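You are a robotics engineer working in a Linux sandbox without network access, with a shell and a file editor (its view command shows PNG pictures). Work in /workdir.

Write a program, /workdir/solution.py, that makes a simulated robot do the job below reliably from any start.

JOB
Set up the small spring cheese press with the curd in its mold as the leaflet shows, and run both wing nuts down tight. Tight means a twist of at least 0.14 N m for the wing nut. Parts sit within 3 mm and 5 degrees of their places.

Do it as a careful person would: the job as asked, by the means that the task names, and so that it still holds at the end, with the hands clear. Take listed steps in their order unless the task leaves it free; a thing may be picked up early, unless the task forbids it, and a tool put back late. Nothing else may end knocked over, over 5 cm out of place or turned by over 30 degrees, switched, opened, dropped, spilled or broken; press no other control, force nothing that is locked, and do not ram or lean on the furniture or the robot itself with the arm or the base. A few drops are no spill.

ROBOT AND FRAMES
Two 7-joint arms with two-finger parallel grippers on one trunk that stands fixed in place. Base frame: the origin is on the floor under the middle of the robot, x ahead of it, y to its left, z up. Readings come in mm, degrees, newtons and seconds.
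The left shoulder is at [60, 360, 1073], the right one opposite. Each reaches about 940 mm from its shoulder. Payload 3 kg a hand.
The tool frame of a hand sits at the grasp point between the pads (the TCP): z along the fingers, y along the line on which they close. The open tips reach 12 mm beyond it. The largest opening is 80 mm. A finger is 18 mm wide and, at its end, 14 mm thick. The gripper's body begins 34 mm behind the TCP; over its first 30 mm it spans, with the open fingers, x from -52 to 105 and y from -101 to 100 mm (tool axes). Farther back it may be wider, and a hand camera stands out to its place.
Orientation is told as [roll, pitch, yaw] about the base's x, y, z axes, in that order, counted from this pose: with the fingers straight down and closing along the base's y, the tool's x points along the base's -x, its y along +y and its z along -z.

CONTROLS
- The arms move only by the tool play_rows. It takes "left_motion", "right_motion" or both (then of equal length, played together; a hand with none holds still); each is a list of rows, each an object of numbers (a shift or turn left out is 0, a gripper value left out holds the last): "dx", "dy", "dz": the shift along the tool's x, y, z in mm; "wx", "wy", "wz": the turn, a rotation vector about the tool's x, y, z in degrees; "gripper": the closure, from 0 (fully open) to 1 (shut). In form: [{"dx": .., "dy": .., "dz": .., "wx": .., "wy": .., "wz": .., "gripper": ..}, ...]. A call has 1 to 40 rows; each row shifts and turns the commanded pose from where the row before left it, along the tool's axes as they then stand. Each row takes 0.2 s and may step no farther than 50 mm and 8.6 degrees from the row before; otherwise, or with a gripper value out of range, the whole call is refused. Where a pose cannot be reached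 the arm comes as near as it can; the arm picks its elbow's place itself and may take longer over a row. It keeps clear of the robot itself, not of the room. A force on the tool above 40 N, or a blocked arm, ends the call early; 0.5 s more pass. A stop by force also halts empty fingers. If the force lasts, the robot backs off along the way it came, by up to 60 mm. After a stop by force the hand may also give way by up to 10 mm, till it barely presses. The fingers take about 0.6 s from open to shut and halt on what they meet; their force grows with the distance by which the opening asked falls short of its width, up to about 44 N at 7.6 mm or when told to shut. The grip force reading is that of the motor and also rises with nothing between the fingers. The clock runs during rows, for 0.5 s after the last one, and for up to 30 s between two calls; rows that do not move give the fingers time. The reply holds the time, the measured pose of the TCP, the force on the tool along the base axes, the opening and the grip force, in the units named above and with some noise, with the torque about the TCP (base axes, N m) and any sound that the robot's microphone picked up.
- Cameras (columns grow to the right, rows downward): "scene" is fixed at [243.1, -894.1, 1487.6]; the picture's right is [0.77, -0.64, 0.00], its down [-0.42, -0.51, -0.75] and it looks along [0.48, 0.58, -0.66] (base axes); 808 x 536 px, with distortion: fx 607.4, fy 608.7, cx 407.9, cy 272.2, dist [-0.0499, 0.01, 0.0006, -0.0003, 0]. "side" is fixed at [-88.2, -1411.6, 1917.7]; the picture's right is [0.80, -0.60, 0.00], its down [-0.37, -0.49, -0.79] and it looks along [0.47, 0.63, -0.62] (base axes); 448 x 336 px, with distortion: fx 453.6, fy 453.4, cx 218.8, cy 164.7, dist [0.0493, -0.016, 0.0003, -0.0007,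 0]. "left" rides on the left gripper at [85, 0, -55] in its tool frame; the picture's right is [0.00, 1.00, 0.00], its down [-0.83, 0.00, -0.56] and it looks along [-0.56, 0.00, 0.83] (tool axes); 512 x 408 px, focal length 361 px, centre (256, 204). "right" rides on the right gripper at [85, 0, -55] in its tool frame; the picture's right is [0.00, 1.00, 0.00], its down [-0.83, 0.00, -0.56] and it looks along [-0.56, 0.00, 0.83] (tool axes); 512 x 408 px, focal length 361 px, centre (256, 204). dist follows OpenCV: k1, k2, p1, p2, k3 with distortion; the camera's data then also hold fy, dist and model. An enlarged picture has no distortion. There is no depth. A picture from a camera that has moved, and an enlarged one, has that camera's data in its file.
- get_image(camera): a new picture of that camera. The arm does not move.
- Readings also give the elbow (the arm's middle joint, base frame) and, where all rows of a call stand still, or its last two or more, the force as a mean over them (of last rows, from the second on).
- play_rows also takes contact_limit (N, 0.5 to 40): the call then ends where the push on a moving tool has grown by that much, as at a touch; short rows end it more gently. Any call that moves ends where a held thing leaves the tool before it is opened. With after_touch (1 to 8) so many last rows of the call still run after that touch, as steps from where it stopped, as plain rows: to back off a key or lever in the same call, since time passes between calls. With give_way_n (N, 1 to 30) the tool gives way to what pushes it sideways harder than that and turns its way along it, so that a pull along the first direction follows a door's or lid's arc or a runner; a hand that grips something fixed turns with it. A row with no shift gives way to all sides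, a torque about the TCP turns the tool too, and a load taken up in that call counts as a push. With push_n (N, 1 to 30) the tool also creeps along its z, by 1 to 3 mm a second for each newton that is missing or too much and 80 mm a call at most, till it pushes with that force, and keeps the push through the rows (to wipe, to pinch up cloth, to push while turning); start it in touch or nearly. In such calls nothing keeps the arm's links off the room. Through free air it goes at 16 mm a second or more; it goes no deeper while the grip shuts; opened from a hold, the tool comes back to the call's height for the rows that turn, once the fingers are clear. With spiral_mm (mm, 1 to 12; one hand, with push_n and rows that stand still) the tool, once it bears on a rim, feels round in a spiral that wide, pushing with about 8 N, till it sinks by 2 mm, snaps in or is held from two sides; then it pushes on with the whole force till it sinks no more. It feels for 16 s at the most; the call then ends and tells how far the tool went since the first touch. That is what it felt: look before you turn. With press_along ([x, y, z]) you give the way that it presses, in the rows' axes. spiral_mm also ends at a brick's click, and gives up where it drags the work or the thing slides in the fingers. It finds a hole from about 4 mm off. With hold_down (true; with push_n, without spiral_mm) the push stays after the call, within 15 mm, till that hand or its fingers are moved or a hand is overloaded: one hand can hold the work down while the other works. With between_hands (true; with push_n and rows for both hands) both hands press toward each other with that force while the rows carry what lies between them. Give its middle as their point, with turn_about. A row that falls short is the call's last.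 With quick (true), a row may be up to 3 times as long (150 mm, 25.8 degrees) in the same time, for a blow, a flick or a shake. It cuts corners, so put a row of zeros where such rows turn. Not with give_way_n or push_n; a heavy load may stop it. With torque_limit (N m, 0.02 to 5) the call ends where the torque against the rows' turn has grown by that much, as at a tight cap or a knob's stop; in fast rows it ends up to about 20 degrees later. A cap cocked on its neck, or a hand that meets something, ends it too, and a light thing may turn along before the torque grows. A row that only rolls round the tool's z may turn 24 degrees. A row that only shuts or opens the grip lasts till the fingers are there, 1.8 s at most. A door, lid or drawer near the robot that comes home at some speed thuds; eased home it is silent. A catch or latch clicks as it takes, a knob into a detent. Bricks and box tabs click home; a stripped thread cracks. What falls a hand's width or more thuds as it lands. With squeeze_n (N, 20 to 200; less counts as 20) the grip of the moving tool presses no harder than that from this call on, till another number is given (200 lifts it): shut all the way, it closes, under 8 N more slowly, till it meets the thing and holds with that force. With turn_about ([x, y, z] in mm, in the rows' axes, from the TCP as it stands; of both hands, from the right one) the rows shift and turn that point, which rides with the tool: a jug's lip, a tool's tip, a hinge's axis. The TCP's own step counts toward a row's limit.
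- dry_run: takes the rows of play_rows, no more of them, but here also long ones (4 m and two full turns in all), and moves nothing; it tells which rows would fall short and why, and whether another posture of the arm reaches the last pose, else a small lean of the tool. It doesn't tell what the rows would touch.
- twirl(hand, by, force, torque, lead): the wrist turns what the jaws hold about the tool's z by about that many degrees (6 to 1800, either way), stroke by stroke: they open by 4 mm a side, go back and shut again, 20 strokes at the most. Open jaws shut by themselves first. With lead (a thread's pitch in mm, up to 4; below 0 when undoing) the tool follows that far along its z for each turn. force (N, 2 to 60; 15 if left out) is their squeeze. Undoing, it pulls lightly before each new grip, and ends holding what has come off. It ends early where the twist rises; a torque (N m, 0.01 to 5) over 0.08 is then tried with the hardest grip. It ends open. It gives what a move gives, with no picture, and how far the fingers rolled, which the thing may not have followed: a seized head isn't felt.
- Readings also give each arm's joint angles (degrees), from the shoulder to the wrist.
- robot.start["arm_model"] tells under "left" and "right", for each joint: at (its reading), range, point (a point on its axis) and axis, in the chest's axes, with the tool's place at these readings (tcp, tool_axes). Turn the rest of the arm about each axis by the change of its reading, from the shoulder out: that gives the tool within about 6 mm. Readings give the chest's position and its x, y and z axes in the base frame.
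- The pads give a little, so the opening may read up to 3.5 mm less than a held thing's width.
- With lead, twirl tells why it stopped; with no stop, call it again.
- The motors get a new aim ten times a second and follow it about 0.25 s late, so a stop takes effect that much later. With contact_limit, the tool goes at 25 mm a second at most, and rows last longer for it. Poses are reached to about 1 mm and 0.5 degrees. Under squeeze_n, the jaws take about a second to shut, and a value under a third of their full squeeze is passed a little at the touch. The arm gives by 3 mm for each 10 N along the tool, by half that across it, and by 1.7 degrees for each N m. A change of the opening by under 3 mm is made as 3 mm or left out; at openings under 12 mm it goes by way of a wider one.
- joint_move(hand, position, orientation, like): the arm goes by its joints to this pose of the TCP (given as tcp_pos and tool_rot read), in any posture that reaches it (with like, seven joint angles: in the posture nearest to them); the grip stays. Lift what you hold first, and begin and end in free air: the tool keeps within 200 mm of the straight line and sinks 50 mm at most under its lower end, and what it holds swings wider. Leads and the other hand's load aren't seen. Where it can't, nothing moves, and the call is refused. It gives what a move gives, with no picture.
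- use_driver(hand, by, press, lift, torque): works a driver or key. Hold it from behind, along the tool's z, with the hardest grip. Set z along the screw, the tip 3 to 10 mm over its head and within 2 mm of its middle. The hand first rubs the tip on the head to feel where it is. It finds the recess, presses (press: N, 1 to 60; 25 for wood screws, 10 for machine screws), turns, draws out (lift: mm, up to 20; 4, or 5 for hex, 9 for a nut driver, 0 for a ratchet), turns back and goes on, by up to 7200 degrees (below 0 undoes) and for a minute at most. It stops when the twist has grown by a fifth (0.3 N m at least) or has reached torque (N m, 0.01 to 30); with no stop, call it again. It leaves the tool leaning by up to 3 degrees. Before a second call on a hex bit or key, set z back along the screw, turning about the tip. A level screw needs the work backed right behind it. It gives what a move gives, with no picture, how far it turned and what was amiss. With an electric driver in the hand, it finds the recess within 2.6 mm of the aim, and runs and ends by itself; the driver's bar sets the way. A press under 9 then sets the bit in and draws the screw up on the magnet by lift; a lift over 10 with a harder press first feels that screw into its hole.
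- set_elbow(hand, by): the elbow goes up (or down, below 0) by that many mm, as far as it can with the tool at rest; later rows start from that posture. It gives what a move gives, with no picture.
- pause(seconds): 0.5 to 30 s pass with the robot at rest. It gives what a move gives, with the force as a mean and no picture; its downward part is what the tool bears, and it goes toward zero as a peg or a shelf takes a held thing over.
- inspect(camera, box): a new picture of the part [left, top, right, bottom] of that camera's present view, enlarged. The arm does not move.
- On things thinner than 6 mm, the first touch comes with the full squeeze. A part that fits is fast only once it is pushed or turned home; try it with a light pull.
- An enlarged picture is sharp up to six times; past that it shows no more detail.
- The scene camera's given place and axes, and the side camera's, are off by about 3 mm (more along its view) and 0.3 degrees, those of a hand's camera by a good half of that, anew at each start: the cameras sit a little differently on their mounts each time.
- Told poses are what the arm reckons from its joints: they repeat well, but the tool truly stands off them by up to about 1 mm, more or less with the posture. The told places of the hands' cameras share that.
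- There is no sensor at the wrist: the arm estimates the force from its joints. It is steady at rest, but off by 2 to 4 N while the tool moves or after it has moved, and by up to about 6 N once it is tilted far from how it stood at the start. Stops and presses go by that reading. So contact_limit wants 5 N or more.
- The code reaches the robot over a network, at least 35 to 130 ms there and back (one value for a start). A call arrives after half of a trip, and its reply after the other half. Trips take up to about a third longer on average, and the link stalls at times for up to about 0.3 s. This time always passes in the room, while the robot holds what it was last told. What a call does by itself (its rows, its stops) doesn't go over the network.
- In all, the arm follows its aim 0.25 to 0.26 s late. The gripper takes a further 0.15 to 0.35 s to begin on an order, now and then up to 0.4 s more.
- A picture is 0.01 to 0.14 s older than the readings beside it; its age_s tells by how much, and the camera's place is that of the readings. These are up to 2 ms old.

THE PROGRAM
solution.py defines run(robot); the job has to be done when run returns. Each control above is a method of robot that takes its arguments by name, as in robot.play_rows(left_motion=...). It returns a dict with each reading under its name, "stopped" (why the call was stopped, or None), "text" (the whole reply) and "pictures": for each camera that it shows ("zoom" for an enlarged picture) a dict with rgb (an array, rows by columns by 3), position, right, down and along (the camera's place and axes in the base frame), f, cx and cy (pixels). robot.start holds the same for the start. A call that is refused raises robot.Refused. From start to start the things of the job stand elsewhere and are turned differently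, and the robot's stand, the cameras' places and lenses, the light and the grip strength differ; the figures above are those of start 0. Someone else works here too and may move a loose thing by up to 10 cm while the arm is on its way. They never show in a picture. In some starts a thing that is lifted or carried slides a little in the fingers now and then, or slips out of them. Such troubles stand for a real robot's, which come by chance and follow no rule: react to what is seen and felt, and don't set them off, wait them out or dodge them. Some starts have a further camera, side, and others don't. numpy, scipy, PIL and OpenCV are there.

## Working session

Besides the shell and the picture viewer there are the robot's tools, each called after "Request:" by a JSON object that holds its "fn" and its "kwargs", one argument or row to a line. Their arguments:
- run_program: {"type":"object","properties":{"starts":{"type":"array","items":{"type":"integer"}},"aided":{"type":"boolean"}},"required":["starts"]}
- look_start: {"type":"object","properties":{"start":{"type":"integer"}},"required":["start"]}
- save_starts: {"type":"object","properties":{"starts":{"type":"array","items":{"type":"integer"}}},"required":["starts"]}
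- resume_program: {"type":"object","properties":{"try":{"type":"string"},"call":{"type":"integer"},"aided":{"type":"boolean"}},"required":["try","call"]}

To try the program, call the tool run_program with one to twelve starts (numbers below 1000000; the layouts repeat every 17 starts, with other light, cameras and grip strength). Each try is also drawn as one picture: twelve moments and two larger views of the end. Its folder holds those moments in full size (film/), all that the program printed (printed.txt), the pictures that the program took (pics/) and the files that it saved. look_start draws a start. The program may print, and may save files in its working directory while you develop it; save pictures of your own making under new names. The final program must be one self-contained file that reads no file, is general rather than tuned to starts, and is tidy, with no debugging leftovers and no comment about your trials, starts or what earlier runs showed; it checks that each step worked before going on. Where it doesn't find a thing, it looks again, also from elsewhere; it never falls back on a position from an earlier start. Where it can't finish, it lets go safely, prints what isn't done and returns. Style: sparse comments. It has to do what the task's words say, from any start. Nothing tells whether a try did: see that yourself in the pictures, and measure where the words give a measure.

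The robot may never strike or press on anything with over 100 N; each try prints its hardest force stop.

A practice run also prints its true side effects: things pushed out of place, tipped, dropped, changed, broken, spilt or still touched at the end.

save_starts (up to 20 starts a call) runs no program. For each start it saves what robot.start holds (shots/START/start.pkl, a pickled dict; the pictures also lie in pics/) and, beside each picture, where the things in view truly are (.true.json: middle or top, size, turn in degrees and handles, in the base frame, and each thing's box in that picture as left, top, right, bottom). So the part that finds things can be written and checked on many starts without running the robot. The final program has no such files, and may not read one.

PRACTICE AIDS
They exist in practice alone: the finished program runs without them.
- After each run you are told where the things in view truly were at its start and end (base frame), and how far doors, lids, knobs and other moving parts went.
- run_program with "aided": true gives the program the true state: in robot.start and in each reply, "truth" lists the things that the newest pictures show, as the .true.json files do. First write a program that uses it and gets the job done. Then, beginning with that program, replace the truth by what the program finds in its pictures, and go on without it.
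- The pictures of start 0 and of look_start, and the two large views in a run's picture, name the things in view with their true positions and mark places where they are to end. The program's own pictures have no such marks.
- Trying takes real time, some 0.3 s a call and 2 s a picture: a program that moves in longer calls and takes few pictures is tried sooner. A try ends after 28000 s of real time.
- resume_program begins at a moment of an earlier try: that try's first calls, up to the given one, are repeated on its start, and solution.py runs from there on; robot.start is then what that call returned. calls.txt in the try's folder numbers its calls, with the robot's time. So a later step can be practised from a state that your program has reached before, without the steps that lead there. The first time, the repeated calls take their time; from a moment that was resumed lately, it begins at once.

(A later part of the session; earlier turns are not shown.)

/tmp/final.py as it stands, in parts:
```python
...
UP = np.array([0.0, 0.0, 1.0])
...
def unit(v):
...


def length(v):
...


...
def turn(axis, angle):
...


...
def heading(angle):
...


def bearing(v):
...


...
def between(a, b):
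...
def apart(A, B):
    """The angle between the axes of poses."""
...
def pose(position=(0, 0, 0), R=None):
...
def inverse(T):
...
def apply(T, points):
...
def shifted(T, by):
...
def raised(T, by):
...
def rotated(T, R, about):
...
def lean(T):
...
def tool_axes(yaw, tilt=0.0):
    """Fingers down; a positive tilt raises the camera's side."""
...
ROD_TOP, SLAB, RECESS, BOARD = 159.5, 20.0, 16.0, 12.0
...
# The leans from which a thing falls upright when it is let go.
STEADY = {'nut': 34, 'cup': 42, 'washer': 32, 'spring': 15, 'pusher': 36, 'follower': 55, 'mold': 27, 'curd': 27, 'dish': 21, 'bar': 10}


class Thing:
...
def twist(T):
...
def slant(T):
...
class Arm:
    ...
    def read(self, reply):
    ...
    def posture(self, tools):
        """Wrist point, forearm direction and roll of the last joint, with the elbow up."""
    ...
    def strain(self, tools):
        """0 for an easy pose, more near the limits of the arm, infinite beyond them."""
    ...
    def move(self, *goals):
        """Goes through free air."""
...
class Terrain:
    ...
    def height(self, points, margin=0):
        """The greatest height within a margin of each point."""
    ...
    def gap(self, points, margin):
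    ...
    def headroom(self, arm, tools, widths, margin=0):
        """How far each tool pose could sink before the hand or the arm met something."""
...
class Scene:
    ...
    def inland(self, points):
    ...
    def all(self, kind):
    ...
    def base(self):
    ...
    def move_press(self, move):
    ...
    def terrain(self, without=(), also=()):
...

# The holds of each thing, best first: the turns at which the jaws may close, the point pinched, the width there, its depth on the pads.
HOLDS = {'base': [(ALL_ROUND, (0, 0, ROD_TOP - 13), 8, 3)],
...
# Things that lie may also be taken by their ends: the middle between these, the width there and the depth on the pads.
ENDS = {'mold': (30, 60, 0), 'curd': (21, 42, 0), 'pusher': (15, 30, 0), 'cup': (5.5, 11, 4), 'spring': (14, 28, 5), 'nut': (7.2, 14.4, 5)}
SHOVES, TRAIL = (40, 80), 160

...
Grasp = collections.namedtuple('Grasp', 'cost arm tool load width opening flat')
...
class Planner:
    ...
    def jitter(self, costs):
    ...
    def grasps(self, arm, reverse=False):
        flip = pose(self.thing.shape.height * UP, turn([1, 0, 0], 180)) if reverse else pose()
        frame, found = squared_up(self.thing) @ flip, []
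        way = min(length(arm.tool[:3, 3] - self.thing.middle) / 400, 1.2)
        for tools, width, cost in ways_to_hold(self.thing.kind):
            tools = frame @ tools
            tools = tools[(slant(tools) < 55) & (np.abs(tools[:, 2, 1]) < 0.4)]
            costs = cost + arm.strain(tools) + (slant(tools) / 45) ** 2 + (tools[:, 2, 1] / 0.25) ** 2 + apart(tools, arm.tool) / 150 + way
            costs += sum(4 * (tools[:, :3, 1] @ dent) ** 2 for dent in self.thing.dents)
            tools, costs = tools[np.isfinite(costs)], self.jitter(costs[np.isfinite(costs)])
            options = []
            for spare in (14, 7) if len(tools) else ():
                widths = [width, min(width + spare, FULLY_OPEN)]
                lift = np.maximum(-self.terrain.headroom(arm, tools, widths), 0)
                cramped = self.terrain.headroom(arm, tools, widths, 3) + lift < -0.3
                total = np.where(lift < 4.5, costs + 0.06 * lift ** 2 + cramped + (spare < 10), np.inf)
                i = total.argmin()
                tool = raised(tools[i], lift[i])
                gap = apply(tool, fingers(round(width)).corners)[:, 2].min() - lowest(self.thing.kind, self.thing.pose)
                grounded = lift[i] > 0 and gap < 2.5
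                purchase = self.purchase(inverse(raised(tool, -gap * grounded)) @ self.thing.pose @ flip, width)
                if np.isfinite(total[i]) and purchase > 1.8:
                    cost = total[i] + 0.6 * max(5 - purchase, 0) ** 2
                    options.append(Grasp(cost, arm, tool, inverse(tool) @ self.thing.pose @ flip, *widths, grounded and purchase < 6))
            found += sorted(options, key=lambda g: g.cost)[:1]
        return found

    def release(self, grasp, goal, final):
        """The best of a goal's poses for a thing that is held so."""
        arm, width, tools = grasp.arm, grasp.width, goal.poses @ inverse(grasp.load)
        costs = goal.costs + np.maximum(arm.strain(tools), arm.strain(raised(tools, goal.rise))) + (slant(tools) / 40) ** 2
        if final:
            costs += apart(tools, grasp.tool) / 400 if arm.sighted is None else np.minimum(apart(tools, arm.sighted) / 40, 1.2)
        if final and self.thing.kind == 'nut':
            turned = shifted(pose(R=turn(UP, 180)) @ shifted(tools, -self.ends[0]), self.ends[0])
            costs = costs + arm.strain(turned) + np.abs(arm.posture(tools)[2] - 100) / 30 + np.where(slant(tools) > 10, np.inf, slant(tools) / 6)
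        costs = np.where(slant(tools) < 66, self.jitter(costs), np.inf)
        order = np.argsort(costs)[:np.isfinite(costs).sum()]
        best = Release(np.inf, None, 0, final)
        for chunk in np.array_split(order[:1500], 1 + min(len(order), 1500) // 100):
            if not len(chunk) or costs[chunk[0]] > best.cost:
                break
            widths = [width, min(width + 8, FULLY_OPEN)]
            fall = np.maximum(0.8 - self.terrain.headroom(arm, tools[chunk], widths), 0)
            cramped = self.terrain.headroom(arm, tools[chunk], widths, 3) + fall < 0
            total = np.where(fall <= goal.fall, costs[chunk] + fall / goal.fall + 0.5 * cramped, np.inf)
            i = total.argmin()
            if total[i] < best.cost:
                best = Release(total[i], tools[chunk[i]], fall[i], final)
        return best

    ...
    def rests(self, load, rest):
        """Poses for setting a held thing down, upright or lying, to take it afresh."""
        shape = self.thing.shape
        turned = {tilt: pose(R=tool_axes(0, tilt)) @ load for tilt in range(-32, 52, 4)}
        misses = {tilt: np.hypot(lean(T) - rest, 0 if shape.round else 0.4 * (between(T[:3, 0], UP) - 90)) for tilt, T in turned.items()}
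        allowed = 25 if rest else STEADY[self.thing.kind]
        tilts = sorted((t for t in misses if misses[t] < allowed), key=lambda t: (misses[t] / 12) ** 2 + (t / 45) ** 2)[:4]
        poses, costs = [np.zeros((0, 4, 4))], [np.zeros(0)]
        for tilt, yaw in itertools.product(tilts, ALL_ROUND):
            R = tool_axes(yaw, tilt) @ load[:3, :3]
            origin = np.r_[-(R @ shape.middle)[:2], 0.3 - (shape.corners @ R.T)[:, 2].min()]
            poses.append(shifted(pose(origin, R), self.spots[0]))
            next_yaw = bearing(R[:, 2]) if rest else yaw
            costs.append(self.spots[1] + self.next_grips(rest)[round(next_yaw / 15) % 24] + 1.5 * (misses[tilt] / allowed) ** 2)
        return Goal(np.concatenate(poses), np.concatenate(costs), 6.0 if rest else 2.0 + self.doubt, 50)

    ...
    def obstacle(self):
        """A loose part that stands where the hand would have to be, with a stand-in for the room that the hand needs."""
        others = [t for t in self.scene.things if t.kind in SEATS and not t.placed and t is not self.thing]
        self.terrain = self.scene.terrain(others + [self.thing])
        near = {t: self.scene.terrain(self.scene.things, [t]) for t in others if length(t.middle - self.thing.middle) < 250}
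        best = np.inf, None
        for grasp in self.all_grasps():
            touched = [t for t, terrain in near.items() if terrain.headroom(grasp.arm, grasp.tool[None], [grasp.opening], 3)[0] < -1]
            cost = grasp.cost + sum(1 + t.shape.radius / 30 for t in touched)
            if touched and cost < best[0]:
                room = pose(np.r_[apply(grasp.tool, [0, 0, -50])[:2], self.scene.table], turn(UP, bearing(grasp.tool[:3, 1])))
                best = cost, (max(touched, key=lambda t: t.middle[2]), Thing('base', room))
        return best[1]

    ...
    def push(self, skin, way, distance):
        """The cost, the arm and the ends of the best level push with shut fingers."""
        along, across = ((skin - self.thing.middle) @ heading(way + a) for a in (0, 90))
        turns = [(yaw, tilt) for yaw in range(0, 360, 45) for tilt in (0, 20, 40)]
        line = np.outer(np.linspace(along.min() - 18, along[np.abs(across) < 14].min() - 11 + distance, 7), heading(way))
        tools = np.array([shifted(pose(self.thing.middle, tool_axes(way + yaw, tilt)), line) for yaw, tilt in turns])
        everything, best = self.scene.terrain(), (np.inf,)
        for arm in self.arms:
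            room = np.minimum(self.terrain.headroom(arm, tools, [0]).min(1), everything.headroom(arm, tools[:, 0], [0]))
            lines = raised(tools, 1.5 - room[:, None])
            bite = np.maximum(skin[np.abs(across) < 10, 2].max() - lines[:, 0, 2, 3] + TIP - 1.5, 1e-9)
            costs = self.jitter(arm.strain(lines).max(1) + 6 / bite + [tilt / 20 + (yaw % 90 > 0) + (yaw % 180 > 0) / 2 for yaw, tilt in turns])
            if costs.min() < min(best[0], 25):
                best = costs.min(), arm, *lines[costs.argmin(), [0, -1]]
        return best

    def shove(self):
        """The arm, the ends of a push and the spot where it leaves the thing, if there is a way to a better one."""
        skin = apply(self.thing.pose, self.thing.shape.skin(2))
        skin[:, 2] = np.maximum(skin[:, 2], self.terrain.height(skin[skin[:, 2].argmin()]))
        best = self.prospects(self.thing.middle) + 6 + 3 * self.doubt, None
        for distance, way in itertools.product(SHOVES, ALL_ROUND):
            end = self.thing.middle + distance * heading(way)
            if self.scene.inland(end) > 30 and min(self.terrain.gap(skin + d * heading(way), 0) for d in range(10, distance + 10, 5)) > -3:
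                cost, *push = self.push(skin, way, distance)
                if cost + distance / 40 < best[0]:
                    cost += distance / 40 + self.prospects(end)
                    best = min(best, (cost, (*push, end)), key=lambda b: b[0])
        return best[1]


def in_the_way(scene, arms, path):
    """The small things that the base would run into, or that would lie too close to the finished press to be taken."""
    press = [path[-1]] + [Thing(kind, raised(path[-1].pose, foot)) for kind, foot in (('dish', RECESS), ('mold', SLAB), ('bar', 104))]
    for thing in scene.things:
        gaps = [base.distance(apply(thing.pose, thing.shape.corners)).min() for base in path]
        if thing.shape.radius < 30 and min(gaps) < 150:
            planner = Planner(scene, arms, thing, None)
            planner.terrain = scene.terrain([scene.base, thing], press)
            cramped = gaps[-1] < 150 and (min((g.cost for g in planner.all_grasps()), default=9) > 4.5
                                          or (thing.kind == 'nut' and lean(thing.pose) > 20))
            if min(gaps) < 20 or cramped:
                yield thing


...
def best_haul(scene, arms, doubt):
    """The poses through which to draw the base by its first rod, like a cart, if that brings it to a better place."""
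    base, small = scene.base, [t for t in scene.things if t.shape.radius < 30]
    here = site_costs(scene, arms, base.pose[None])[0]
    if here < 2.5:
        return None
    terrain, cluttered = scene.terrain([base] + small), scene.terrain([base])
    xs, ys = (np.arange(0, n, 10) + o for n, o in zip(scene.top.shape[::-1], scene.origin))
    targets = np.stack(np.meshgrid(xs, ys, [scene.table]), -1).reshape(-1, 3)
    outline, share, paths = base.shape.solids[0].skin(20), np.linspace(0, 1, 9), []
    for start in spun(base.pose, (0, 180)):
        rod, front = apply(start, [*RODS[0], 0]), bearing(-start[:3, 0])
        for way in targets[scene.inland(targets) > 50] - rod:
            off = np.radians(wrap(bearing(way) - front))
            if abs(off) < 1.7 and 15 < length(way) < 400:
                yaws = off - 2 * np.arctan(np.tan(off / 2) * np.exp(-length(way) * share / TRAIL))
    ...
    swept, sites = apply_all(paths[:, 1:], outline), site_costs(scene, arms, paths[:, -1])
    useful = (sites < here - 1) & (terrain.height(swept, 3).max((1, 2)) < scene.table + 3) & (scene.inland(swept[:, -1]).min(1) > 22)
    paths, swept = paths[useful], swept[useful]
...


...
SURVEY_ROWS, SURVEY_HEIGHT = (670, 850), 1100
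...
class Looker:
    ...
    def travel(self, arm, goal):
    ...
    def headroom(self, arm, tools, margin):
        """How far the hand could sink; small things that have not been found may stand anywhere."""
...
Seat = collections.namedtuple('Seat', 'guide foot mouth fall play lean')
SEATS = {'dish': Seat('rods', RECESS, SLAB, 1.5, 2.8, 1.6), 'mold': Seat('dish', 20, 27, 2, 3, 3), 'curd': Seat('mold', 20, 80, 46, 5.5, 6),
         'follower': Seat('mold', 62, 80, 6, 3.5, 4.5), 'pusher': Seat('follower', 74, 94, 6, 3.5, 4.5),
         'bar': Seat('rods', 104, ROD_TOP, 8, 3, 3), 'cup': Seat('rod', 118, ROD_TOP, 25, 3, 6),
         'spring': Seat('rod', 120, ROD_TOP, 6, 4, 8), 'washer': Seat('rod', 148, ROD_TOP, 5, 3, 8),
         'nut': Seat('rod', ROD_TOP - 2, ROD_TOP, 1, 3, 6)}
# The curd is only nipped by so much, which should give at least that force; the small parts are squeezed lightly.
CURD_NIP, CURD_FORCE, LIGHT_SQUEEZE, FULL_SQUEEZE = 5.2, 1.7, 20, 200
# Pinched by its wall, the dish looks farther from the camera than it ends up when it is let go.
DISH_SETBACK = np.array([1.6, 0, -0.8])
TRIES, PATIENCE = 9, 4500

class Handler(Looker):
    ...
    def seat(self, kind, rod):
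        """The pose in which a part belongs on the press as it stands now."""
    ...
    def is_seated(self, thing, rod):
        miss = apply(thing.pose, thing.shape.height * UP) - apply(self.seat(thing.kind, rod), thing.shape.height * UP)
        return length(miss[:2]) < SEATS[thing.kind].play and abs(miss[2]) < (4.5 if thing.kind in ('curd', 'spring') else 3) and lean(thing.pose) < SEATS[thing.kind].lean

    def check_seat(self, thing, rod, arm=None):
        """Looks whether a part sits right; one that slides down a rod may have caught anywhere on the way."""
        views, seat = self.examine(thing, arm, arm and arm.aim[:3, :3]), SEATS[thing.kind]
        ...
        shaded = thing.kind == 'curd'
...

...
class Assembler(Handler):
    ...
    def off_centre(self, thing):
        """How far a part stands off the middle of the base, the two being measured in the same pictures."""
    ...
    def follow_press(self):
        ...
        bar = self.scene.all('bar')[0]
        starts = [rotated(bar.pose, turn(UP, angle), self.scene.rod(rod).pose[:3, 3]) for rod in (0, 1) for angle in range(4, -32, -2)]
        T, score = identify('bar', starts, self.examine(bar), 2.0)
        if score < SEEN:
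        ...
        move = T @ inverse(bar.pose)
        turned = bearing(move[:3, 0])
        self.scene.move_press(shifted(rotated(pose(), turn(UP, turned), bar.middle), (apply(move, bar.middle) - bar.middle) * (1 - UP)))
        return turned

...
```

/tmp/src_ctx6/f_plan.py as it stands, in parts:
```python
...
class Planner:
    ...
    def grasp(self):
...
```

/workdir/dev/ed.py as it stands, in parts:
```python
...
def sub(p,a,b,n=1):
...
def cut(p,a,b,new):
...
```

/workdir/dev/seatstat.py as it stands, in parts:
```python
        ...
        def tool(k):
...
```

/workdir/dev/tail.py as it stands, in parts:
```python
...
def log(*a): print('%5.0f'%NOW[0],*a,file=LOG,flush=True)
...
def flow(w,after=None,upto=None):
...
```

```bash
cd /workdir && cat src/g_look.py; cat dev/ed.py dev/run_all.py dev/mk.sh dev/res.sh
```

```text
# ---------------------------------------------------------------- moving and looking

PARKING = {'left': (450, 450, 1080), 'right': (450, -450, 1080)}
SURVEY = {'left': (-30, 110, 250), 'right': (-170, -320, -470, -620)}
SURVEY_ROWS, SURVEY_HEIGHT = (670, 850), 1100
PLAIN, SURE, SEEN, FAINT = 0.45, 0.33, 0.25, 0.19
CARRYING_HEIGHT, UNSEEN_HEIGHT = 16, 28


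class Lost(Trouble):
    """A thing is not where it was."""

    def __init__(self, thing):
        super().__init__(f'the {thing.kind} is not where it was')
        self.thing = thing


class Looker:
    """Moves the two hands over the table, one at a time, and keeps track of the things on it."""

    def __init__(self, robot):
        self.scene = None
        self.arms = [Arm(robot, side) for side in ('left', 'right')]

    def park(self, arm):
        if length(arm.aim[:3, 3] - PARKING[arm.side]) > 10:
            self.go(arm, pose(PARKING[arm.side], tool_axes(0)))

    def travel(self, arm, goal):
        for other in self.arms:
            if other is not arm:
                self.park(other)
        self.go(arm, goal)

    def headroom(self, arm, tools, margin):
        """How far the hand could sink; small things that have not been found may stand anywhere."""
        terrain = self.scene.terrain(without=[arm.held])
        room = terrain.headroom(arm, tools, [arm.width], margin) - UNSEEN_HEIGHT * bool(self.scene.missing())
        if arm.held:
            room = np.minimum(room, terrain.gap(apply_all(tools @ arm.load, arm.held.shape.skin(8)), margin + 2))
        return room

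    def over(self, arm, goals):
        """A way through the goals that rises over whatever stands between them; a load is kept low all the way."""
        if not self.scene:
            return goals
        line = np.array(arm.track(goals, 12, 5))
        heights, room = line[:, 2, 3], self.headroom(arm, line, 10)
        if arm.held and len(line) > 12 and not self.scene.missing():
            steps = np.arange(len(line))
            needed = np.r_[heights[0], (heights - room + CARRYING_HEIGHT)[1:-1], heights[-1]]
            profile = (needed - 14 * np.maximum(np.abs(steps[:, None] - steps) - 2, 0)).max(1)
            return list(raised(line, profile - heights)[np.r_[steps[:-1:4], -1]]) + goals[-1:]
        if room.min() > 12:
            return goals
        level = (heights - room).max() + 18
        return [raised(T, max(level - T[2, 3], 0)) for T in [arm.aim] + goals] + goals[-1:]

    def exposure(self, arm, goals):
        """Grows with the length of a way, the height of the load on it and its nearness to the table's edge."""
        tools = np.array(arm.track(self.over(arm, goals), 25))
        loads = (tools @ arm.load)[:, :3, 3]
        return (loads[:, 2] - self.scene.table + 30 + 6 * np.maximum(50 - self.scene.inland(loads), 0) + 30 * arm.strain(tools)).sum()

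    def go(self, arm, goal):
        easy = pose(np.r_[arm.shoulder[:2] + 620 * unit((goal[:3, 3] - arm.shoulder)[:2]), goal[2, 3] + 60], tool_axes(twist(goal)))
        routes = [[goal], [easy, goal], [pose(PARKING[arm.side], tool_axes(0)), goal]]
        if arm.held and length((goal - arm.aim)[:2, 3]) > 130:
            detours = [[shifted(goal, 130 * heading(side)), goal] for side in range(0, 360, 30)]
            routes = sorted([[goal]] + detours, key=lambda goals: self.exposure(arm, goals))[:2] + routes
        for goals in routes:
            way = self.over(arm, goals)
            if np.isfinite(arm.strain(np.array(arm.track(way, 40, 15)[3:-1] or way))).all() and arm.reaches(way):
                break
        else:
            way = self.over(arm, [goal])
            if not arm.reaches(way):
                arm.raise_elbow()
                if not arm.reaches(self.over(arm, routes[-1][:1])):
                    arm.untangle(PARKING[arm.side])
                raise Trouble('the arm finds no way there')
        arm.move(*way)
        arm.raise_elbow()

    def survey(self, near=None, shift=(0, 0)):
        """Plumb views of the whole table, or of the part near a point."""
        views = []
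        for arm in self.arms:
            ys, (front, back) = SURVEY[arm.side], SURVEY_ROWS
            eyes = np.array([(front, y, SURVEY_HEIGHT) for y in ys] + [(back, y, SURVEY_HEIGHT) for y in ys[::-1]]) + np.r_[shift, 0]
            marks = []
            for eye in (e for e in eyes if near is None or length((e - near)[:2]) < 230):
                tools = np.array([pose(eye - R @ CAMERA[:3, 3], R) for R in (tool_axes(yaw, PLUMB_TILT) for yaw in ALL_ROUND)])
                self.travel(arm, tools[(3 * arm.strain(tools) + np.abs(arm.posture(tools)[2] - arm.posture(arm.tool)[2]) / 180).argmin()])
                if not self.scene and len(marks) < 6:
                    marks += [arm.view(apply(arm.tool, [9, side * 48, 2]), 20) for side in (-1, 1)]
                views.append((arm, arm.view(), arm.mount))
            if marks and arm.calibrate(marks) < PLAIN:
                raise Trouble(f'the {arm.side} camera does not show the fingers clearly')
        for arm, view, mount in views:
            view.shift(view.camera[:3, :3] @ CAMERA[:3, :3].T @ (arm.mount - mount))
        return Mosaic([view for _, view, _ in views])

    def vantages(self, arm, thing, turns, covers):
        """The cost and the two tool poses, alike in their turn, that show a thing best from either side."""
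        spots = np.array([(u * d, v * d, d) for d in np.add((100, 135, 185, 255), 1.2 * thing.shape.radius)
                          for u in (-0.36, -0.2, 0, 0.2, 0.36) for v in (-0.3, -0.1, 0.1)])
        tools = np.array([shifted(pose(thing.middle, R), -apply(CAMERA, spots) @ R.T) for R in turns])
        costs = arm.strain(tools) + spots[:, 2] / 130 + np.abs(spots[:, 1] / spots[:, 2] + 0.1)
        ok = np.isfinite(costs)
        costs[ok] += np.where(self.headroom(arm, tools[ok], 8) < 10, np.inf, 0)
        rays = spots[:, :2] / spots[:, 2:]
        parallax = np.linalg.norm(rays[:, None] - rays, axis=-1)
        pairing = 18 * np.maximum(0.3 - parallax, 0) - 3 * parallax
        turning = apart(tools[:, 0], arm.tool) / 150
        best = np.inf, []
        for i in np.argsort((costs[:, None] + costs[..., None] + pairing).min((1, 2)) + turning)[:3]:
            for j in np.flatnonzero(np.isfinite(costs[i])):
                sight = arm.sight(tools[i, j], covers)
                whole = thing.shape.edges(apply(inverse(thing.pose), sight.eye))[0]
                costs[i, j] += 5 * (1 - len(sight.outline(thing.shape, thing.pose)[0]) / len(whole)) ** 1.5
            totals = costs[i, :, None] + costs[i] + pairing + turning[i]
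            if totals.min() < best[0]:
                pair = tools[i, list(np.unravel_index(totals.argmin(), totals.shape))]
                best = totals.min(), sorted(pair, key=lambda T: length((T - arm.tool)[:3, 3]))
        return best

    def picture(self, arm, thing):
        return arm.view(thing.middle, 1.15 * thing.shape.radius + 12, self.scene.covers(thing.middle, [thing, arm.held]))

    def examine(self, thing, arm=None, axes=None):
        """Two close pictures of a thing, by the given arm and with its tool's axes as given if that can be."""
        covers = self.scene.covers(thing.middle, [thing] + [a.held for a in self.arms])
        cost, tools = (np.inf, []) if axes is None else self.vantages(arm, thing, [axes], covers)
        if cost > 8:
            turns = [tool_axes(yaw, tilt) for yaw in ALL_ROUND[::2] for tilt in (15, PLUMB_TILT)]
            for other in [arm] if arm else self.arms:
                found = self.vantages(other, thing, turns, covers)
                extra = 2 + length((thing.middle - other.tool[:3, 3])[:2]) / 300
                if found[0] + extra < cost:
                    cost, tools, arm = found[0] + extra, found[1], other
        if not tools:
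            raise Trouble(f'no hand can look at the {thing.kind}')
        views = []
        for tool in tools:
            self.travel(arm, tool)
            views.append(self.picture(arm, thing))
        return views

    def recognise(self, thing, views):
        """Finds in close pictures how a loose thing rests."""
        kind, middle = thing.kind, thing.middle
        guesses = [thing.pose]
        if kind == 'base':
            rod = apply(thing.pose, [*RODS[0], 0])
            guesses = [rotated(self.scene.on_table(thing.pose), turn(UP, yaw), rod) for yaw in (0, -6, 6, -12, 12)]
        starts = [shifted(T, (x, y, 0)) for T in guesses for x, y in itertools.product((0, -7, 7), repeat=2)]
        floors = [-np.inf]
        if kind in LEANS:
            point = colour_middle(kind, middle, views) if kind in COLOURS else middle
            floors = np.unique(self.scene.floors(point, 0.6 * thing.shape.radius))
            starts += resting_poses(kind, point, floors)
        T, score = identify(kind, starts, views, floor=floors[0])
        if score < (FAINT if kind == 'spring' else SEEN):
            raise Lost(thing)
        if kind == 'base':
            self.scene.move_press(T @ inverse(thing.pose))
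        thing.pose = T

    def take_stock(self, mosaic, kind):
        """Adds the things of a kind that show in a survey, and tells whether all are known now."""
        missing = STOCK[kind] - len(self.scene.all(kind))
        for T, score in self.scene.candidates(kind, mosaic, missing + 3):
            thing = Thing(kind, T)
            if missing and not any(t.claims(kind, thing.middle) for t in self.scene.things):
                self.scene.things.append(thing)
                try:
                    if score < SURE or kind in HARD_TO_SEE:
                        self.recognise(thing, self.examine(thing))
                    missing -= 1
                except Trouble:
                    self.scene.things.remove(thing)
        return not missing

    def search(self, kind, near=None):
        for where in ([{'near': near}] if near is not None else []) + [{}, {'shift': (-60, 70)}, {'shift': (25, -70)}]:
            if self.take_stock(self.survey(**where), kind):
                return
        raise Stuck(f'no {kind} is to be found')

    def look_round(self):
        self.scene = None
        mosaic = self.survey()
        self.scene = Scene(mosaic)
        for kind in STOCK:
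            self.take_stock(mosaic, kind)
            if kind == 'mold board' and self.scene.things:
                self.scene.table = float(np.mean([t.pose[2, 3] for t in self.scene.things]))
        if self.scene.missing():
            mosaic = self.survey(shift=(-60, 70))
            for kind in self.scene.missing():
                self.take_stock(mosaic, kind)
        if not self.scene.all('base'):
            self.search('base')
        self.scene.level()
        return True
import os
os.chdir('/workdir')
def sub(p,a,b,n=1):
    s=open(p).read(); assert a in s,(p,a); open(p,'w').write(s.replace(a,b) if n==0 else s.replace(a,b,n))
def cut(p,a,b,new):
    s=open(p).read(); i=s.index(a); j=s.index(b,i) if b else len(s); open(p,'w').write(s[:i]+new+s[j:])
import glob
A,B,C,D,E,F,G,H,I=sorted(glob.glob('src/[a-i]_*.py'))
def run(robot):
    flow(Assembler(robot))
# usage: sh dev/mk.sh [extra files...] ; stdin is appended
cat /workdir/src/[a-y]_*.py /workdir/dev/tail.py "$@" - > /workdir/solution.py; python3 -m py_compile /workdir/solution.py
# res.sh run checkpoint [upto]: build a solution that resumes there, print the call number
sh dev/mk.sh $EXTRA <<X
def run(robot):
    flow(restore(robot,'/workdir/runs/$1/cp_$2.pkl'),'$2',$([ -n "$3" ] && echo "'$3'" || echo None))
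X
t=$(grep "CHECKPOINT $2 " runs/$1/log.txt | awk '{print $5}'); grep " $t s pause" runs/$1/calls.txt
```

```bash
cd /workdir && cp -r src /tmp/src_044 && cp -r src dev/src_044 && python3 - <<'X'
exec(open('/workdir/dev/ed.py').read())
sub(B,"STEADY = {'nut': 34, 'cup': 42, 'washer': 32, 'spring': 15, 'pusher': 36, 'follower': 55, 'mold': 27, 'curd': 27, 'dish': 21, 'bar': 10}",
"STEADY = {'nut': 34, 'cup': 42, 'washer': 32, 'spring': 15, 'pusher': 36, 'follower': 55, 'mold': 27, 'curd': 27,\n          'dish': 21, 'bar': 10}")
sub(F,"# The holds of each thing, best first: the turns at which the jaws may close, the point pinched, the width there, its depth on the pads.",
"# Holds, best first: the turns at which the jaws may close, the point pinched, the width there and its depth on the pads.")
sub(F,"ENDS = {'mold': (30, 60, 0), 'curd': (21, 42, 0), 'pusher': (15, 30, 0), 'cup': (5.5, 11, 4), 'spring': (14, 28, 5), 'nut': (7.2, 14.4, 5)}",
"ENDS = {'mold': (30, 60, 0), 'curd': (21, 42, 0), 'pusher': (15, 30, 0), 'cup': (5.5, 11, 4), 'spring': (14, 28, 5),\n        'nut': (7.2, 14.4, 5)}")
sub(F,"""            costs = cost + arm.strain(tools) + (slant(tools) / 45) ** 2 + (tools[:, 2, 1] / 0.25) ** 2 + apart(tools, arm.tool) / 150 + way
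            costs += sum(""","""            costs = cost + way + arm.strain(tools) + (slant(tools) / 45) ** 2 + (tools[:, 2, 1] / 0.25) ** 2
            costs += apart(tools, arm.tool) / 150 + sum(""")
sub(F,"""                    cost = total[i] + 0.6 * max(5 - purchase, 0) ** 2
                    options.append(Grasp(cost, arm, tool, inverse(tool) @ self.thing.pose @ flip, *widths, grounded and purchase < 6))""",
"""                    cost, load = total[i] + 0.6 * max(5 - purchase, 0) ** 2, inverse(tool) @ self.thing.pose @ flip
                    options.append(Grasp(cost, arm, tool, load, *widths, grounded and purchase < 6))""")
sub(F,"""            costs = costs + arm.strain(turned) + np.abs(arm.posture(tools)[2] - 100) / 30 + np.where(slant(tools) > 10, np.inf, slant(tools) / 6)""",
"""            costs += arm.strain(turned) + np.abs(arm.posture(tools)[2] - 100) / 30
            costs += np.where(slant(tools) > 10, np.inf, slant(tools) / 6)""")
sub(F,"""        misses = {tilt: np.hypot(lean(T) - rest, 0 if shape.round else 0.4 * (between(T[:3, 0], UP) - 90)) for tilt, T in turned.items()}""",
"""        misses = {tilt: np.hypot(lean(T) - rest, 0 if shape.round else 0.4 * (between(T[:3, 0], UP) - 90))
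                  for tilt, T in turned.items()}""")
sub(F,"""            touched = [t for t, terrain in near.items() if terrain.headroom(grasp.arm, grasp.tool[None], [grasp.opening], 3)[0] < -1]""",
"""            touched = [t for t, terrain in near.items()
                       if terrain.headroom(grasp.arm, grasp.tool[None], [grasp.opening], 3)[0] < -1]""")
sub(F,"""            costs = self.jitter(arm.strain(lines).max(1) + 6 / bite + [tilt / 20 + (yaw % 90 > 0) + (yaw % 180 > 0) / 2 for yaw, tilt in turns])""",
"""            costs = self.jitter(arm.strain(lines).max(1) + 6 / bite + tolls)""")
sub(F,"""        line = np.outer(np.linspace(along.min() - 18""","""        tolls = [tilt / 20 + (yaw % 90 > 0) + (yaw % 180 > 0) / 2 for yaw, tilt in turns]
        line = np.outer(np.linspace(along.min() - 18""")
sub(F,"""            if self.scene.inland(end) > 30 and min(self.terrain.gap(skin + d * heading(way), 0) for d in range(10, distance + 10, 5)) > -3:""",
"""            gaps = (self.terrain.gap(skin + d * heading(way), 0) for d in range(10, distance + 10, 5))
            if self.scene.inland(end) > 30 and min(gaps) > -3:""")
sub(F,"""    press = [path[-1]] + [Thing(kind, raised(path[-1].pose, foot)) for kind, foot in (('dish', RECESS), ('mold', SLAB), ('bar', 104))]""",
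"""    press = [path[-1]] + [Thing(kind, raised(path[-1].pose, SEATS[kind].foot)) for kind in ('dish', 'mold', 'bar')]""")
sub(F,"""    useful = (sites < here - 1) & (terrain.height(swept, 3).max((1, 2)) < scene.table + 3) & (scene.inland(swept[:, -1]).min(1) > 22)""",
"""    free = terrain.height(swept, 3).max((1, 2)) < scene.table + 3
    useful = free & (sites < here - 1) & (scene.inland(swept[:, -1]).min(1) > 22)""")
sub(G,"""        return (loads[:, 2] - self.scene.table + 30 + 6 * np.maximum(50 - self.scene.inland(loads), 0) + 30 * arm.strain(tools)).sum()""",
"""        brink = np.maximum(50 - self.scene.inland(loads), 0)
        return (loads[:, 2] - self.scene.table + 30 + 6 * brink + 30 * arm.strain(tools)).sum()""")
sub(G,"""        easy = pose(np.r_[arm.shoulder[:2] + 620 * unit((goal[:3, 3] - arm.shoulder)[:2]), goal[2, 3] + 60], tool_axes(twist(goal)))""",
"""        outward = unit((goal[:3, 3] - arm.shoulder)[:2])
        easy = pose(np.r_[arm.shoulder[:2] + 620 * outward, goal[2, 3] + 60], tool_axes(twist(goal)))""")
sub(G,"""            eyes = np.array([(front, y, SURVEY_HEIGHT) for y in ys] + [(back, y, SURVEY_HEIGHT) for y in ys[::-1]]) + np.r_[shift, 0]
""","""            spots = np.add([(front, y) for y in ys] + [(back, y) for y in ys[::-1]], shift)
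            eyes = [np.r_[spot, SURVEY_HEIGHT] for spot in spots]
""")
sub(G,"""                self.travel(arm, tools[(3 * arm.strain(tools) + np.abs(arm.posture(tools)[2] - arm.posture(arm.tool)[2]) / 180).argmin()])""",
"""                rolls = np.abs(arm.posture(tools)[2] - arm.posture(arm.tool)[2])
                self.travel(arm, tools[(3 * arm.strain(tools) + rolls / 180).argmin()])""")
sub(H,"""SEATS = {'dish': Seat('rods', RECESS, SLAB, 1.5, 2.8, 1.6), 'mold': Seat('dish', 20, 27, 2, 3, 3), 'curd': Seat('mold', 20, 80, 46, 5.5, 6),
         'follower': Seat('mold', 62, 80, 6, 3.5, 4.5), 'pusher': Seat('follower', 74, 94, 6, 3.5, 4.5),
         'bar': Seat('rods', 104, ROD_TOP, 8, 3, 3), 'cup': Seat('rod', 118, ROD_TOP, 25, 3, 6),
         'spring': Seat('rod', 120, ROD_TOP, 6, 4, 8), 'washer': Seat('rod', 148, ROD_TOP, 5, 3, 8),
""","""SEATS = {'dish': Seat('rods', RECESS, SLAB, 1.5, 2.8, 1.6),
         'mold': Seat('dish', 20, 27, 2, 3, 3),
         'curd': Seat('mold', 20, 80, 46, 5.5, 6),
         'follower': Seat('mold', 62, 80, 6, 3.5, 4.5),
         'pusher': Seat('follower', 74, 94, 6, 3.5, 4.5),
         'bar': Seat('rods', 104, ROD_TOP, 8, 3, 3),
         'cup': Seat('rod', 118, ROD_TOP, 25, 3, 6),
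         'spring': Seat('rod', 120, ROD_TOP, 6, 4, 8),
         'washer': Seat('rod', 148, ROD_TOP, 5, 3, 8),
""")
cut(H,"        miss = apply(thing.pose, thing.shape.height * UP)","\n    def check_seat","""        seat, top = SEATS[thing.kind], thing.shape.height * UP
        miss = apply(thing.pose, top) - apply(self.seat(thing.kind, rod), top)
        give = 4.5 if thing.kind in ('curd', 'spring') else 3
        return length(miss[:2]) < seat.play and abs(miss[2]) < give and lean(thing.pose) < seat.lean
""")
sub(I,"""        starts = [rotated(bar.pose, turn(UP, angle), self.scene.rod(rod).pose[:3, 3]) for rod in (0, 1) for angle in range(4, -32, -2)]""",
"""        starts = [rotated(bar.pose, turn(UP, angle), self.scene.rod(rod).pose[:3, 3])
                  for rod in (0, 1) for angle in range(4, -32, -2)]""")
sub(I,"""        turned = bearing(move[:3, 0])
        self.scene.move_press(shifted(rotated(pose(), turn(UP, turned), bar.middle), (apply(move, bar.middle) - bar.middle) * (1 - UP)))""",
"""        turned, slid = bearing(move[:3, 0]), (apply(move, bar.middle) - bar.middle) * (1 - UP)
        self.scene.move_press(shifted(rotated(pose(), turn(UP, turned), bar.middle), slid))""")
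X
awk 'length>130 {print FILENAME": "FNR": "length}' src/*.py
cat > dev/run_off.py <<'X'
def measure(w,tag):
    try:
        for k in ('mold',):
            off=w.off_centre(w.scene.all(k)[0]); log('  MEASURE',tag,k,(w.scene.base.pose[:3,:3].T@off)[:2])
    except Trouble as e: log('  MEASURE',tag,'failed',e)
_cp=checkpoint
def checkpoint(w,name):
    if name in ('centre','pusher','bar','washer1','nut1','tight0','tight1'): measure(w,name)
    _cp(w,name)
def run(robot):
    flow(Assembler(robot))
X
sh dev/mk.sh < dev/run_off.py; python3 -m pyflakes /tmp/final.py 2>&1 | head -3
```

```text
python3.13: No module named pyflakes
```

Request:
{"fn": "run_program", "kwargs": {
  "starts": [78,79,80,81,82,83]
}}

```text
start 78: the program ran to its end; ended at 1575 s after 1047 calls; force stops 0; side effects: none; picture: runs/045_start78/film.png
truly, at the start (base frame, mm): spring press base middle [795.0, -231.0, 825.0], turned -164.0 degrees; whey dish middle [799.0, 167.0, 768.0], turned 139.0 degrees; cheese mold middle [800.0, 15.0, 787.0], turned -90.0 degrees; drained curd middle [839.0, -385.0, 778.0], turned -90.0 degrees; maple follower middle [901.0, -562.0, 767.0], turned 10.0 degrees; walnut pusher middle [929.0, -437.0, 760.0], turned -27.0 degrees; oak crossbar middle [755.0, -465.0, 774.0], turned -90.0 degrees; spring cup middle [623.0, 136.0, 750.0], turned 99.0 degrees; press spring middle [896.0, 132.0, 759.0], turned -92.0 degrees; wide washer middle [685.0, 55.0, 766.0], turned -90.0 degrees; spring cup middle [708.0, -374.0, 762.0], turned 18.0 degrees; press spring middle [730.0, -617.0, 759.0], turned 135.0 degrees; wide washer middle [685.0, -495.0, 766.0], turned -90.0 degrees; wing nut middle [685.0, -57.0, 753.0], turned -11.0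 degrees; wing nut middle [641.0, -581.0, 765.0], turned -135.0 degrees; cheese mold board middle [760.0, 85.0, 758.0], turned -90.0 degrees
truly, at the end (base frame, mm): spring press base middle [707.0, -176.0, 825.0], turned 159.0 degrees; whey dish middle [708.0, -177.0, 772.0], turned 104.0 degrees; cheese mold middle [708.0, -177.0, 795.0], turned -96.0 degrees; drained curd middle [706.0, -176.0, 786.0], turned -100.0 degrees; maple follower middle [708.0, -178.0, 823.0], turned 58.0 degrees; walnut pusher middle [709.0, -177.0, 834.0], turned 72.0 degrees; oak crossbar middle [708.0, -176.0, 856.0], turned -21.0 degrees; spring cup middle [637.0, -149.0, 868.0], turned 95.0 degrees; press spring middle [637.0, -148.0, 880.0], turned -72.0 degrees; wide washer middle [638.0, -149.0, 895.0], turned -109.0 degrees; spring cup middle [777.0, -203.0, 868.0], turned 13.0 degrees; press spring middle [777.0, -202.0, 880.0], turned 130.0 degrees; wide washer middle [777.0, -203.0, 895.0], turned -163.0 degrees; wing nut middle [637.0, -149.0, 908.0], turned 120.0 degrees; wing nut middle [777.0, -203.0, 908.0], turned 120.0 degrees
trying again: stopped in row 1 (right hand): the held thing left the tool; the commanded pose is now the measured one
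real 2123 sim 1575 cpu 193 rss 364

start 79: the program ran to its end; ended at 1744 s after 1090 calls; force stops 0; side effects: none; picture: runs/045_start79/film.png
truly, at the start (base frame, mm): spring press base middle [812.0, -172.0, 825.0], turned -10.0 degrees; whey dish middle [738.0, 237.0, 768.0], turned 19.0 degrees; cheese mold middle [800.0, 65.0, 787.0], turned -90.0 degrees; drained curd middle [839.0, -335.0, 778.0], turned -90.0 degrees; maple follower middle [845.0, -507.0, 773.0], turned -84.0 degrees; walnut pusher middle [919.0, -475.0, 760.0], turned -158.0 degrees; oak crossbar middle [755.0, -415.0, 774.0], turned -90.0 degrees; spring cup middle [883.0, 233.0, 756.0], turned -29.0 degrees; press spring middle [623.0, 188.0, 759.0], turned 145.0 degrees; wide washer middle [685.0, 105.0, 766.0], turned -90.0 degrees; spring cup middle [708.0, -326.0, 762.0], turned -10.0 degrees; press spring middle [712.0, -397.0, 771.0], turned -158.0 degrees; wide washer middle [685.0, -445.0, 766.0], turned -90.0 degrees; wing nut middle [727.0, -10.0, 752.0], turned -30.0 degrees; wing nut middle [734.0, -563.0, 752.0], turned 64.0 degrees; cheese mold board middle [760.0, 135.0, 758.0], turned -90.0 degrees
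truly, at the end (base frame, mm): spring press base middle [718.0, -144.0, 825.0], turned -18.0 degrees; whey dish middle [717.0, -143.0, 772.0], turned -164.0 degrees; cheese mold middle [718.0, -144.0, 795.0], turned -93.0 degrees; drained curd middle [717.0, -145.0, 786.0], turned -78.0 degrees; maple follower middle [717.0, -143.0, 823.0], turned -88.0 degrees; walnut pusher middle [718.0, -143.0, 834.0], turned -117.0 degrees; oak crossbar middle [718.0, -145.0, 856.0], turned -19.0 degrees; spring cup middle [647.0, -120.0, 868.0], turned -115.0 degrees; press spring middle [646.0, -121.0, 880.0], turned 155.0 degrees; wide washer middle [646.0, -121.0, 895.0], turned -88.0 degrees; spring cup middle [788.0, -168.0, 868.0], turned -14.0 degrees; press spring middle [788.0, -168.0, 880.0], turned -161.0 degrees; wide washer middle [788.0, -168.0, 895.0], turned -94.0 degrees; wing nut middle [646.0, -121.0, 908.0], turned 122.0 degrees; wing nut middle [789.0, -168.0, 908.0], turned 121.0 degrees
trying again: stopped in row 3 (right hand): the held thing left the tool; the commanded pose is now the measured one
real 2333 sim 1744 cpu 221 rss 387

start 80: the program ran to its end; ended at 1584 s after 1047 calls; force stops 0; side effects: none; picture: runs/045_start80/film.png
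truly, at the start (base frame, mm): spring press base middle [813.0, -202.0, 825.0], turned 4.0 degrees; whey dish middle [815.0, 228.0, 768.0], turned -27.0 degrees; cheese mold middle [761.0, 88.0, 787.0], turned 168.0 degrees; drained curd middle [843.0, -346.0, 778.0], turned -91.0 degrees; maple follower middle [866.0, -427.0, 773.0], turned -92.0 degrees; walnut pusher middle [938.0, -416.0, 760.0], turned 70.0 degrees; oak crossbar middle [758.0, -425.0, 774.0], turned -91.0 degrees; spring cup middle [842.0, 119.0, 762.0], turned 141.0 degrees; press spring middle [896.0, 115.0, 759.0], turned -99.0 degrees; wide washer middle [685.0, 105.0, 766.0], turned -90.0 degrees; spring cup middle [648.0, -338.0, 762.0], turned 172.0 degrees; press spring middle [685.0, -406.0, 771.0], turned -158.0 degrees; wide washer middle [688.0, -455.0, 766.0], turned -91.0 degrees; wing nut middle [714.0, 6.0, 765.0], turned -69.0 degrees; wing nut middle [637.0, -509.0, 755.0], turned 69.0 degrees; cheese mold board middle [760.0, 135.0, 758.0], turned -90.0 degrees
truly, at the end (base frame, mm): spring press base middle [718.0, -150.0, 825.0], turned -22.0 degrees; whey dish middle [718.0, -149.0, 772.0], turned -93.0 degrees; cheese mold middle [717.0, -149.0, 795.0], turned 146.0 degrees; drained curd middle [716.0, -148.0, 786.0], turned -96.0 degrees; maple follower middle [717.0, -149.0, 823.0], turned -99.0 degrees; walnut pusher middle [716.0, -149.0, 834.0], turned 156.0 degrees; oak crossbar middle [718.0, -150.0, 856.0], turned -22.0 degrees; spring cup middle [649.0, -122.0, 868.0], turned 134.0 degrees; press spring middle [650.0, -121.0, 880.0], turned -91.0 degrees; wide washer middle [649.0, -122.0, 895.0], turned -96.0 degrees; spring cup middle [787.0, -178.0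, 868.0], turned 164.0 degrees; press spring middle [786.0, -178.0, 880.0], turned -165.0 degrees; wide washer middle [788.0, -178.0, 895.0], turned -101.0 degrees; wing nut middle [649.0, -122.0, 908.0], turned 46.0 degrees; wing nut middle [788.0, -179.0, 908.0], turned 178.0 degrees
real 2268 sim 1584 cpu 194 rss 385

start 81: the program ran to its end; ended at 1690 s after 1045 calls; force stops 0; side effects: none; picture: runs/045_start81/film.png
truly, at the start (base frame, mm): spring press base middle [840.0, -191.0, 825.0], turned -176.0 degrees; whey dish middle [790.0, 157.0, 768.0], turned 174.0 degrees; cheese mold middle [806.0, 35.0, 787.0], turned 31.0 degrees; drained curd middle [839.0, -385.0, 778.0], turned -90.0 degrees; maple follower middle [821.0, -524.0, 773.0], turned 46.0 degrees; walnut pusher middle [926.0, -481.0, 760.0], turned -170.0 degrees; oak crossbar middle [755.0, -465.0, 774.0], turned -90.0 degrees; spring cup middle [633.0, 119.0, 750.0], turned 103.0 degrees; press spring middle [695.0, 211.0, 771.0], turned -175.0 degrees; wide washer middle [685.0, 55.0, 766.0], turned -90.0 degrees; spring cup middle [641.0, -387.0, 762.0], turned 2.0 degrees; press spring middle [621.0, -524.0, 759.0], turned -78.0 degrees; wide washer middle [685.0, -495.0, 766.0], turned -90.0 degrees; wing nut middle [673.0, -91.0, 753.0], turned 99.0 degrees; wing nut middle [678.0, -624.0, 753.0], turned -126.0 degrees; curd board middle [760.0, -465.0, 758.0], turned -90.0 degrees
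truly, at the end (base frame, mm): spring press base middle [677.0, -186.0, 825.0], turned 169.0 degrees; whey dish middle [677.0, -186.0, 772.0], turned 105.0 degrees; cheese mold middle [676.0, -187.0, 795.0], turned 20.0 degrees; drained curd middle [674.0, -188.0, 786.0], turned -88.0 degrees; maple follower middle [675.0, -187.0, 823.0], turned 35.0 degrees; walnut pusher middle [675.0, -188.0, 834.0], turned -107.0 degrees; oak crossbar middle [676.0, -186.0, 856.0], turned -11.0 degrees; spring cup middle [603.0, -172.0, 868.0], turned 92.0 degrees; press spring middle [602.0, -171.0, 880.0], turned 173.0 degrees; wide washer middle [603.0, -172.0, 895.0], turned -117.0 degrees; spring cup middle [750.0, -200.0, 868.0], turned -8.0 degrees; press spring middle [750.0, -200.0, 880.0], turned -77.0 degrees; wide washer middle [750.0, -200.0, 895.0], turned -131.0 degrees; wing nut middle [603.0, -172.0, 908.0], turned 143.0 degrees; wing nut middle [750.0, -200.0, 908.0], turned 115.0 degrees
real 2304 sim 1690 cpu 193 rss 377

start 82: the program ran to its end; ended at 1671 s after 1124 calls; force stops 0; side effects: none; picture: runs/045_start82/film.png
truly, at the start (base frame, mm): spring press base middle [797.0, -135.0, 825.0], turned 21.0 degrees; whey dish middle [904.0, 112.0, 763.0], turned 129.0 degrees; cheese mold middle [762.0, 72.0, 787.0], turned 115.0 degrees; drained curd middle [923.0, -320.0, 766.0], turned -115.0 degrees; maple follower middle [820.0, -381.0, 773.0], turned -20.0 degrees; walnut pusher middle [910.0, -482.0, 760.0], turned 25.0 degrees; oak crossbar middle [755.0, -415.0, 774.0], turned -90.0 degrees; spring cup middle [658.0, 168.0, 762.0], turned -116.0 degrees; press spring middle [630.0, 260.0, 759.0], turned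 -40.0 degrees; wide washer middle [685.0, 105.0, 766.0], turned -90.0 degrees; spring cup middle [705.0, -347.0, 762.0], turned 153.0 degrees; press spring middle [683.0, -558.0, 759.0], turned -63.0 degrees; wide washer middle [685.0, -445.0, 766.0], turned -90.0 degrees; wing nut middle [696.0, 51.0, 765.0], turned 89.0 degrees; wing nut middle [620.0, -385.0, 755.0], turned 84.0 degrees; cheese mold board middle [760.0, 135.0, 758.0], turned -90.0 degrees
truly, at the end (base frame, mm): spring press base middle [688.0, -82.0, 825.0], turned -27.0 degrees; whey dish middle [687.0, -83.0, 772.0], turned 6.0 degrees; cheese mold middle [687.0, -82.0, 795.0], turned 105.0 degrees; drained curd middle [688.0, -83.0, 786.0], turned -83.0 degrees; maple follower middle [687.0, -83.0, 823.0], turned -32.0 degrees; walnut pusher middle [687.0, -83.0, 834.0], turned 73.0 degrees; oak crossbar middle [688.0, -81.0, 856.0], turned -27.0 degrees; spring cup middle [621.0, -47.0, 868.0], turned -134.0 degrees; press spring middle [621.0, -47.0, 880.0], turned -53.0 degrees; wide washer middle [621.0, -47.0, 895.0], turned -136.0 degrees; spring cup middle [755.0, -116.0, 868.0], turned 147.0 degrees; press spring middle [755.0, -115.0, 880.0], turned -28.0 degrees; wide washer middle [755.0, -116.0, 895.0], turned -135.0 degrees; wing nut middle [621.0, -48.0, 908.0], turned -64.0 degrees; wing nut middle [754.0, -116.0, 908.0], turned -82.0 degrees
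trying again: stopped in row 4 (right hand): the held thing left the tool; the commanded pose is now the measured one
trying again: the jaws did not close on the spring as they should
trying again: the spring is not where it was
real 2216 sim 1670 cpu 191 rss 388

start 83: the program ran to its end; ended at 1590 s after 1046 calls; force stops 0; side effects: none; picture: runs/045_start83/film.png
truly, at the start (base frame, mm): spring press base middle [818.0, -199.0, 825.0], turned -78.0 degrees; whey dish middle [836.0, 187.0, 768.0], turned 86.0 degrees; cheese mold middle [781.0, 46.0, 787.0], turned 25.0 degrees; drained curd middle [839.0, -385.0, 778.0], turned -90.0 degrees; maple follower middle [923.0, -423.0, 761.0], turned -152.0 degrees; walnut pusher middle [819.0, -484.0, 772.0], turned 101.0 degrees; oak crossbar middle [755.0, -465.0, 774.0], turned -90.0 degrees; spring cup middle [753.0, 198.0, 762.0], turned -25.0 degrees; press spring middle [753.0, 140.0, 771.0], turned 70.0 degrees; wide washer middle [689.0, 55.0, 766.0], turned -90.0 degrees; spring cup middle [658.0, -382.0, 762.0], turned -65.0 degrees; press spring middle [616.0, -554.0, 753.0], turned 90.0 degrees; wide washer middle [685.0, -495.0, 766.0], turned -90.0 degrees; wing nut middle [652.0, -124.0, 753.0], turned -11.0 degrees; wing nut middle [631.0, -612.0, 753.0], turned -64.0 degrees; curd board middle [760.0, -465.0, 758.0], turned -90.0 degrees
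truly, at the end (base frame, mm): spring press base middle [702.0, -188.0, 825.0], turned -37.0 degrees; whey dish middle [703.0, -188.0, 772.0], turned -93.0 degrees; cheese mold middle [702.0, -188.0, 795.0], turned -11.0 degrees; drained curd middle [702.0, -187.0, 786.0], turned -81.0 degrees; maple follower middle [703.0, -188.0, 823.0], turned -128.0 degrees; walnut pusher middle [703.0, -189.0, 834.0], turned 79.0 degrees; oak crossbar middle [702.0, -187.0, 856.0], turned -36.0 degrees; spring cup middle [642.0, -143.0, 868.0], turned -28.0 degrees; press spring middle [642.0, -144.0, 880.0], turned 62.0 degrees; wide washer middle [642.0, -143.0, 895.0], turned -95.0 degrees; spring cup middle [762.0, -231.0, 868.0], turned -75.0 degrees; press spring middle [762.0, -232.0, 880.0], turned 90.0 degrees; wide washer middle [763.0, -232.0, 895.0], turned -156.0 degrees; wing nut middle [642.0, -143.0, 908.0], turned 106.0 degrees; wing nut middle [762.0, -232.0, 908.0], turned 103.0 degrees
trying again: the cup is not where it was
real 2229 sim 1590 cpu 195 rss 403
```

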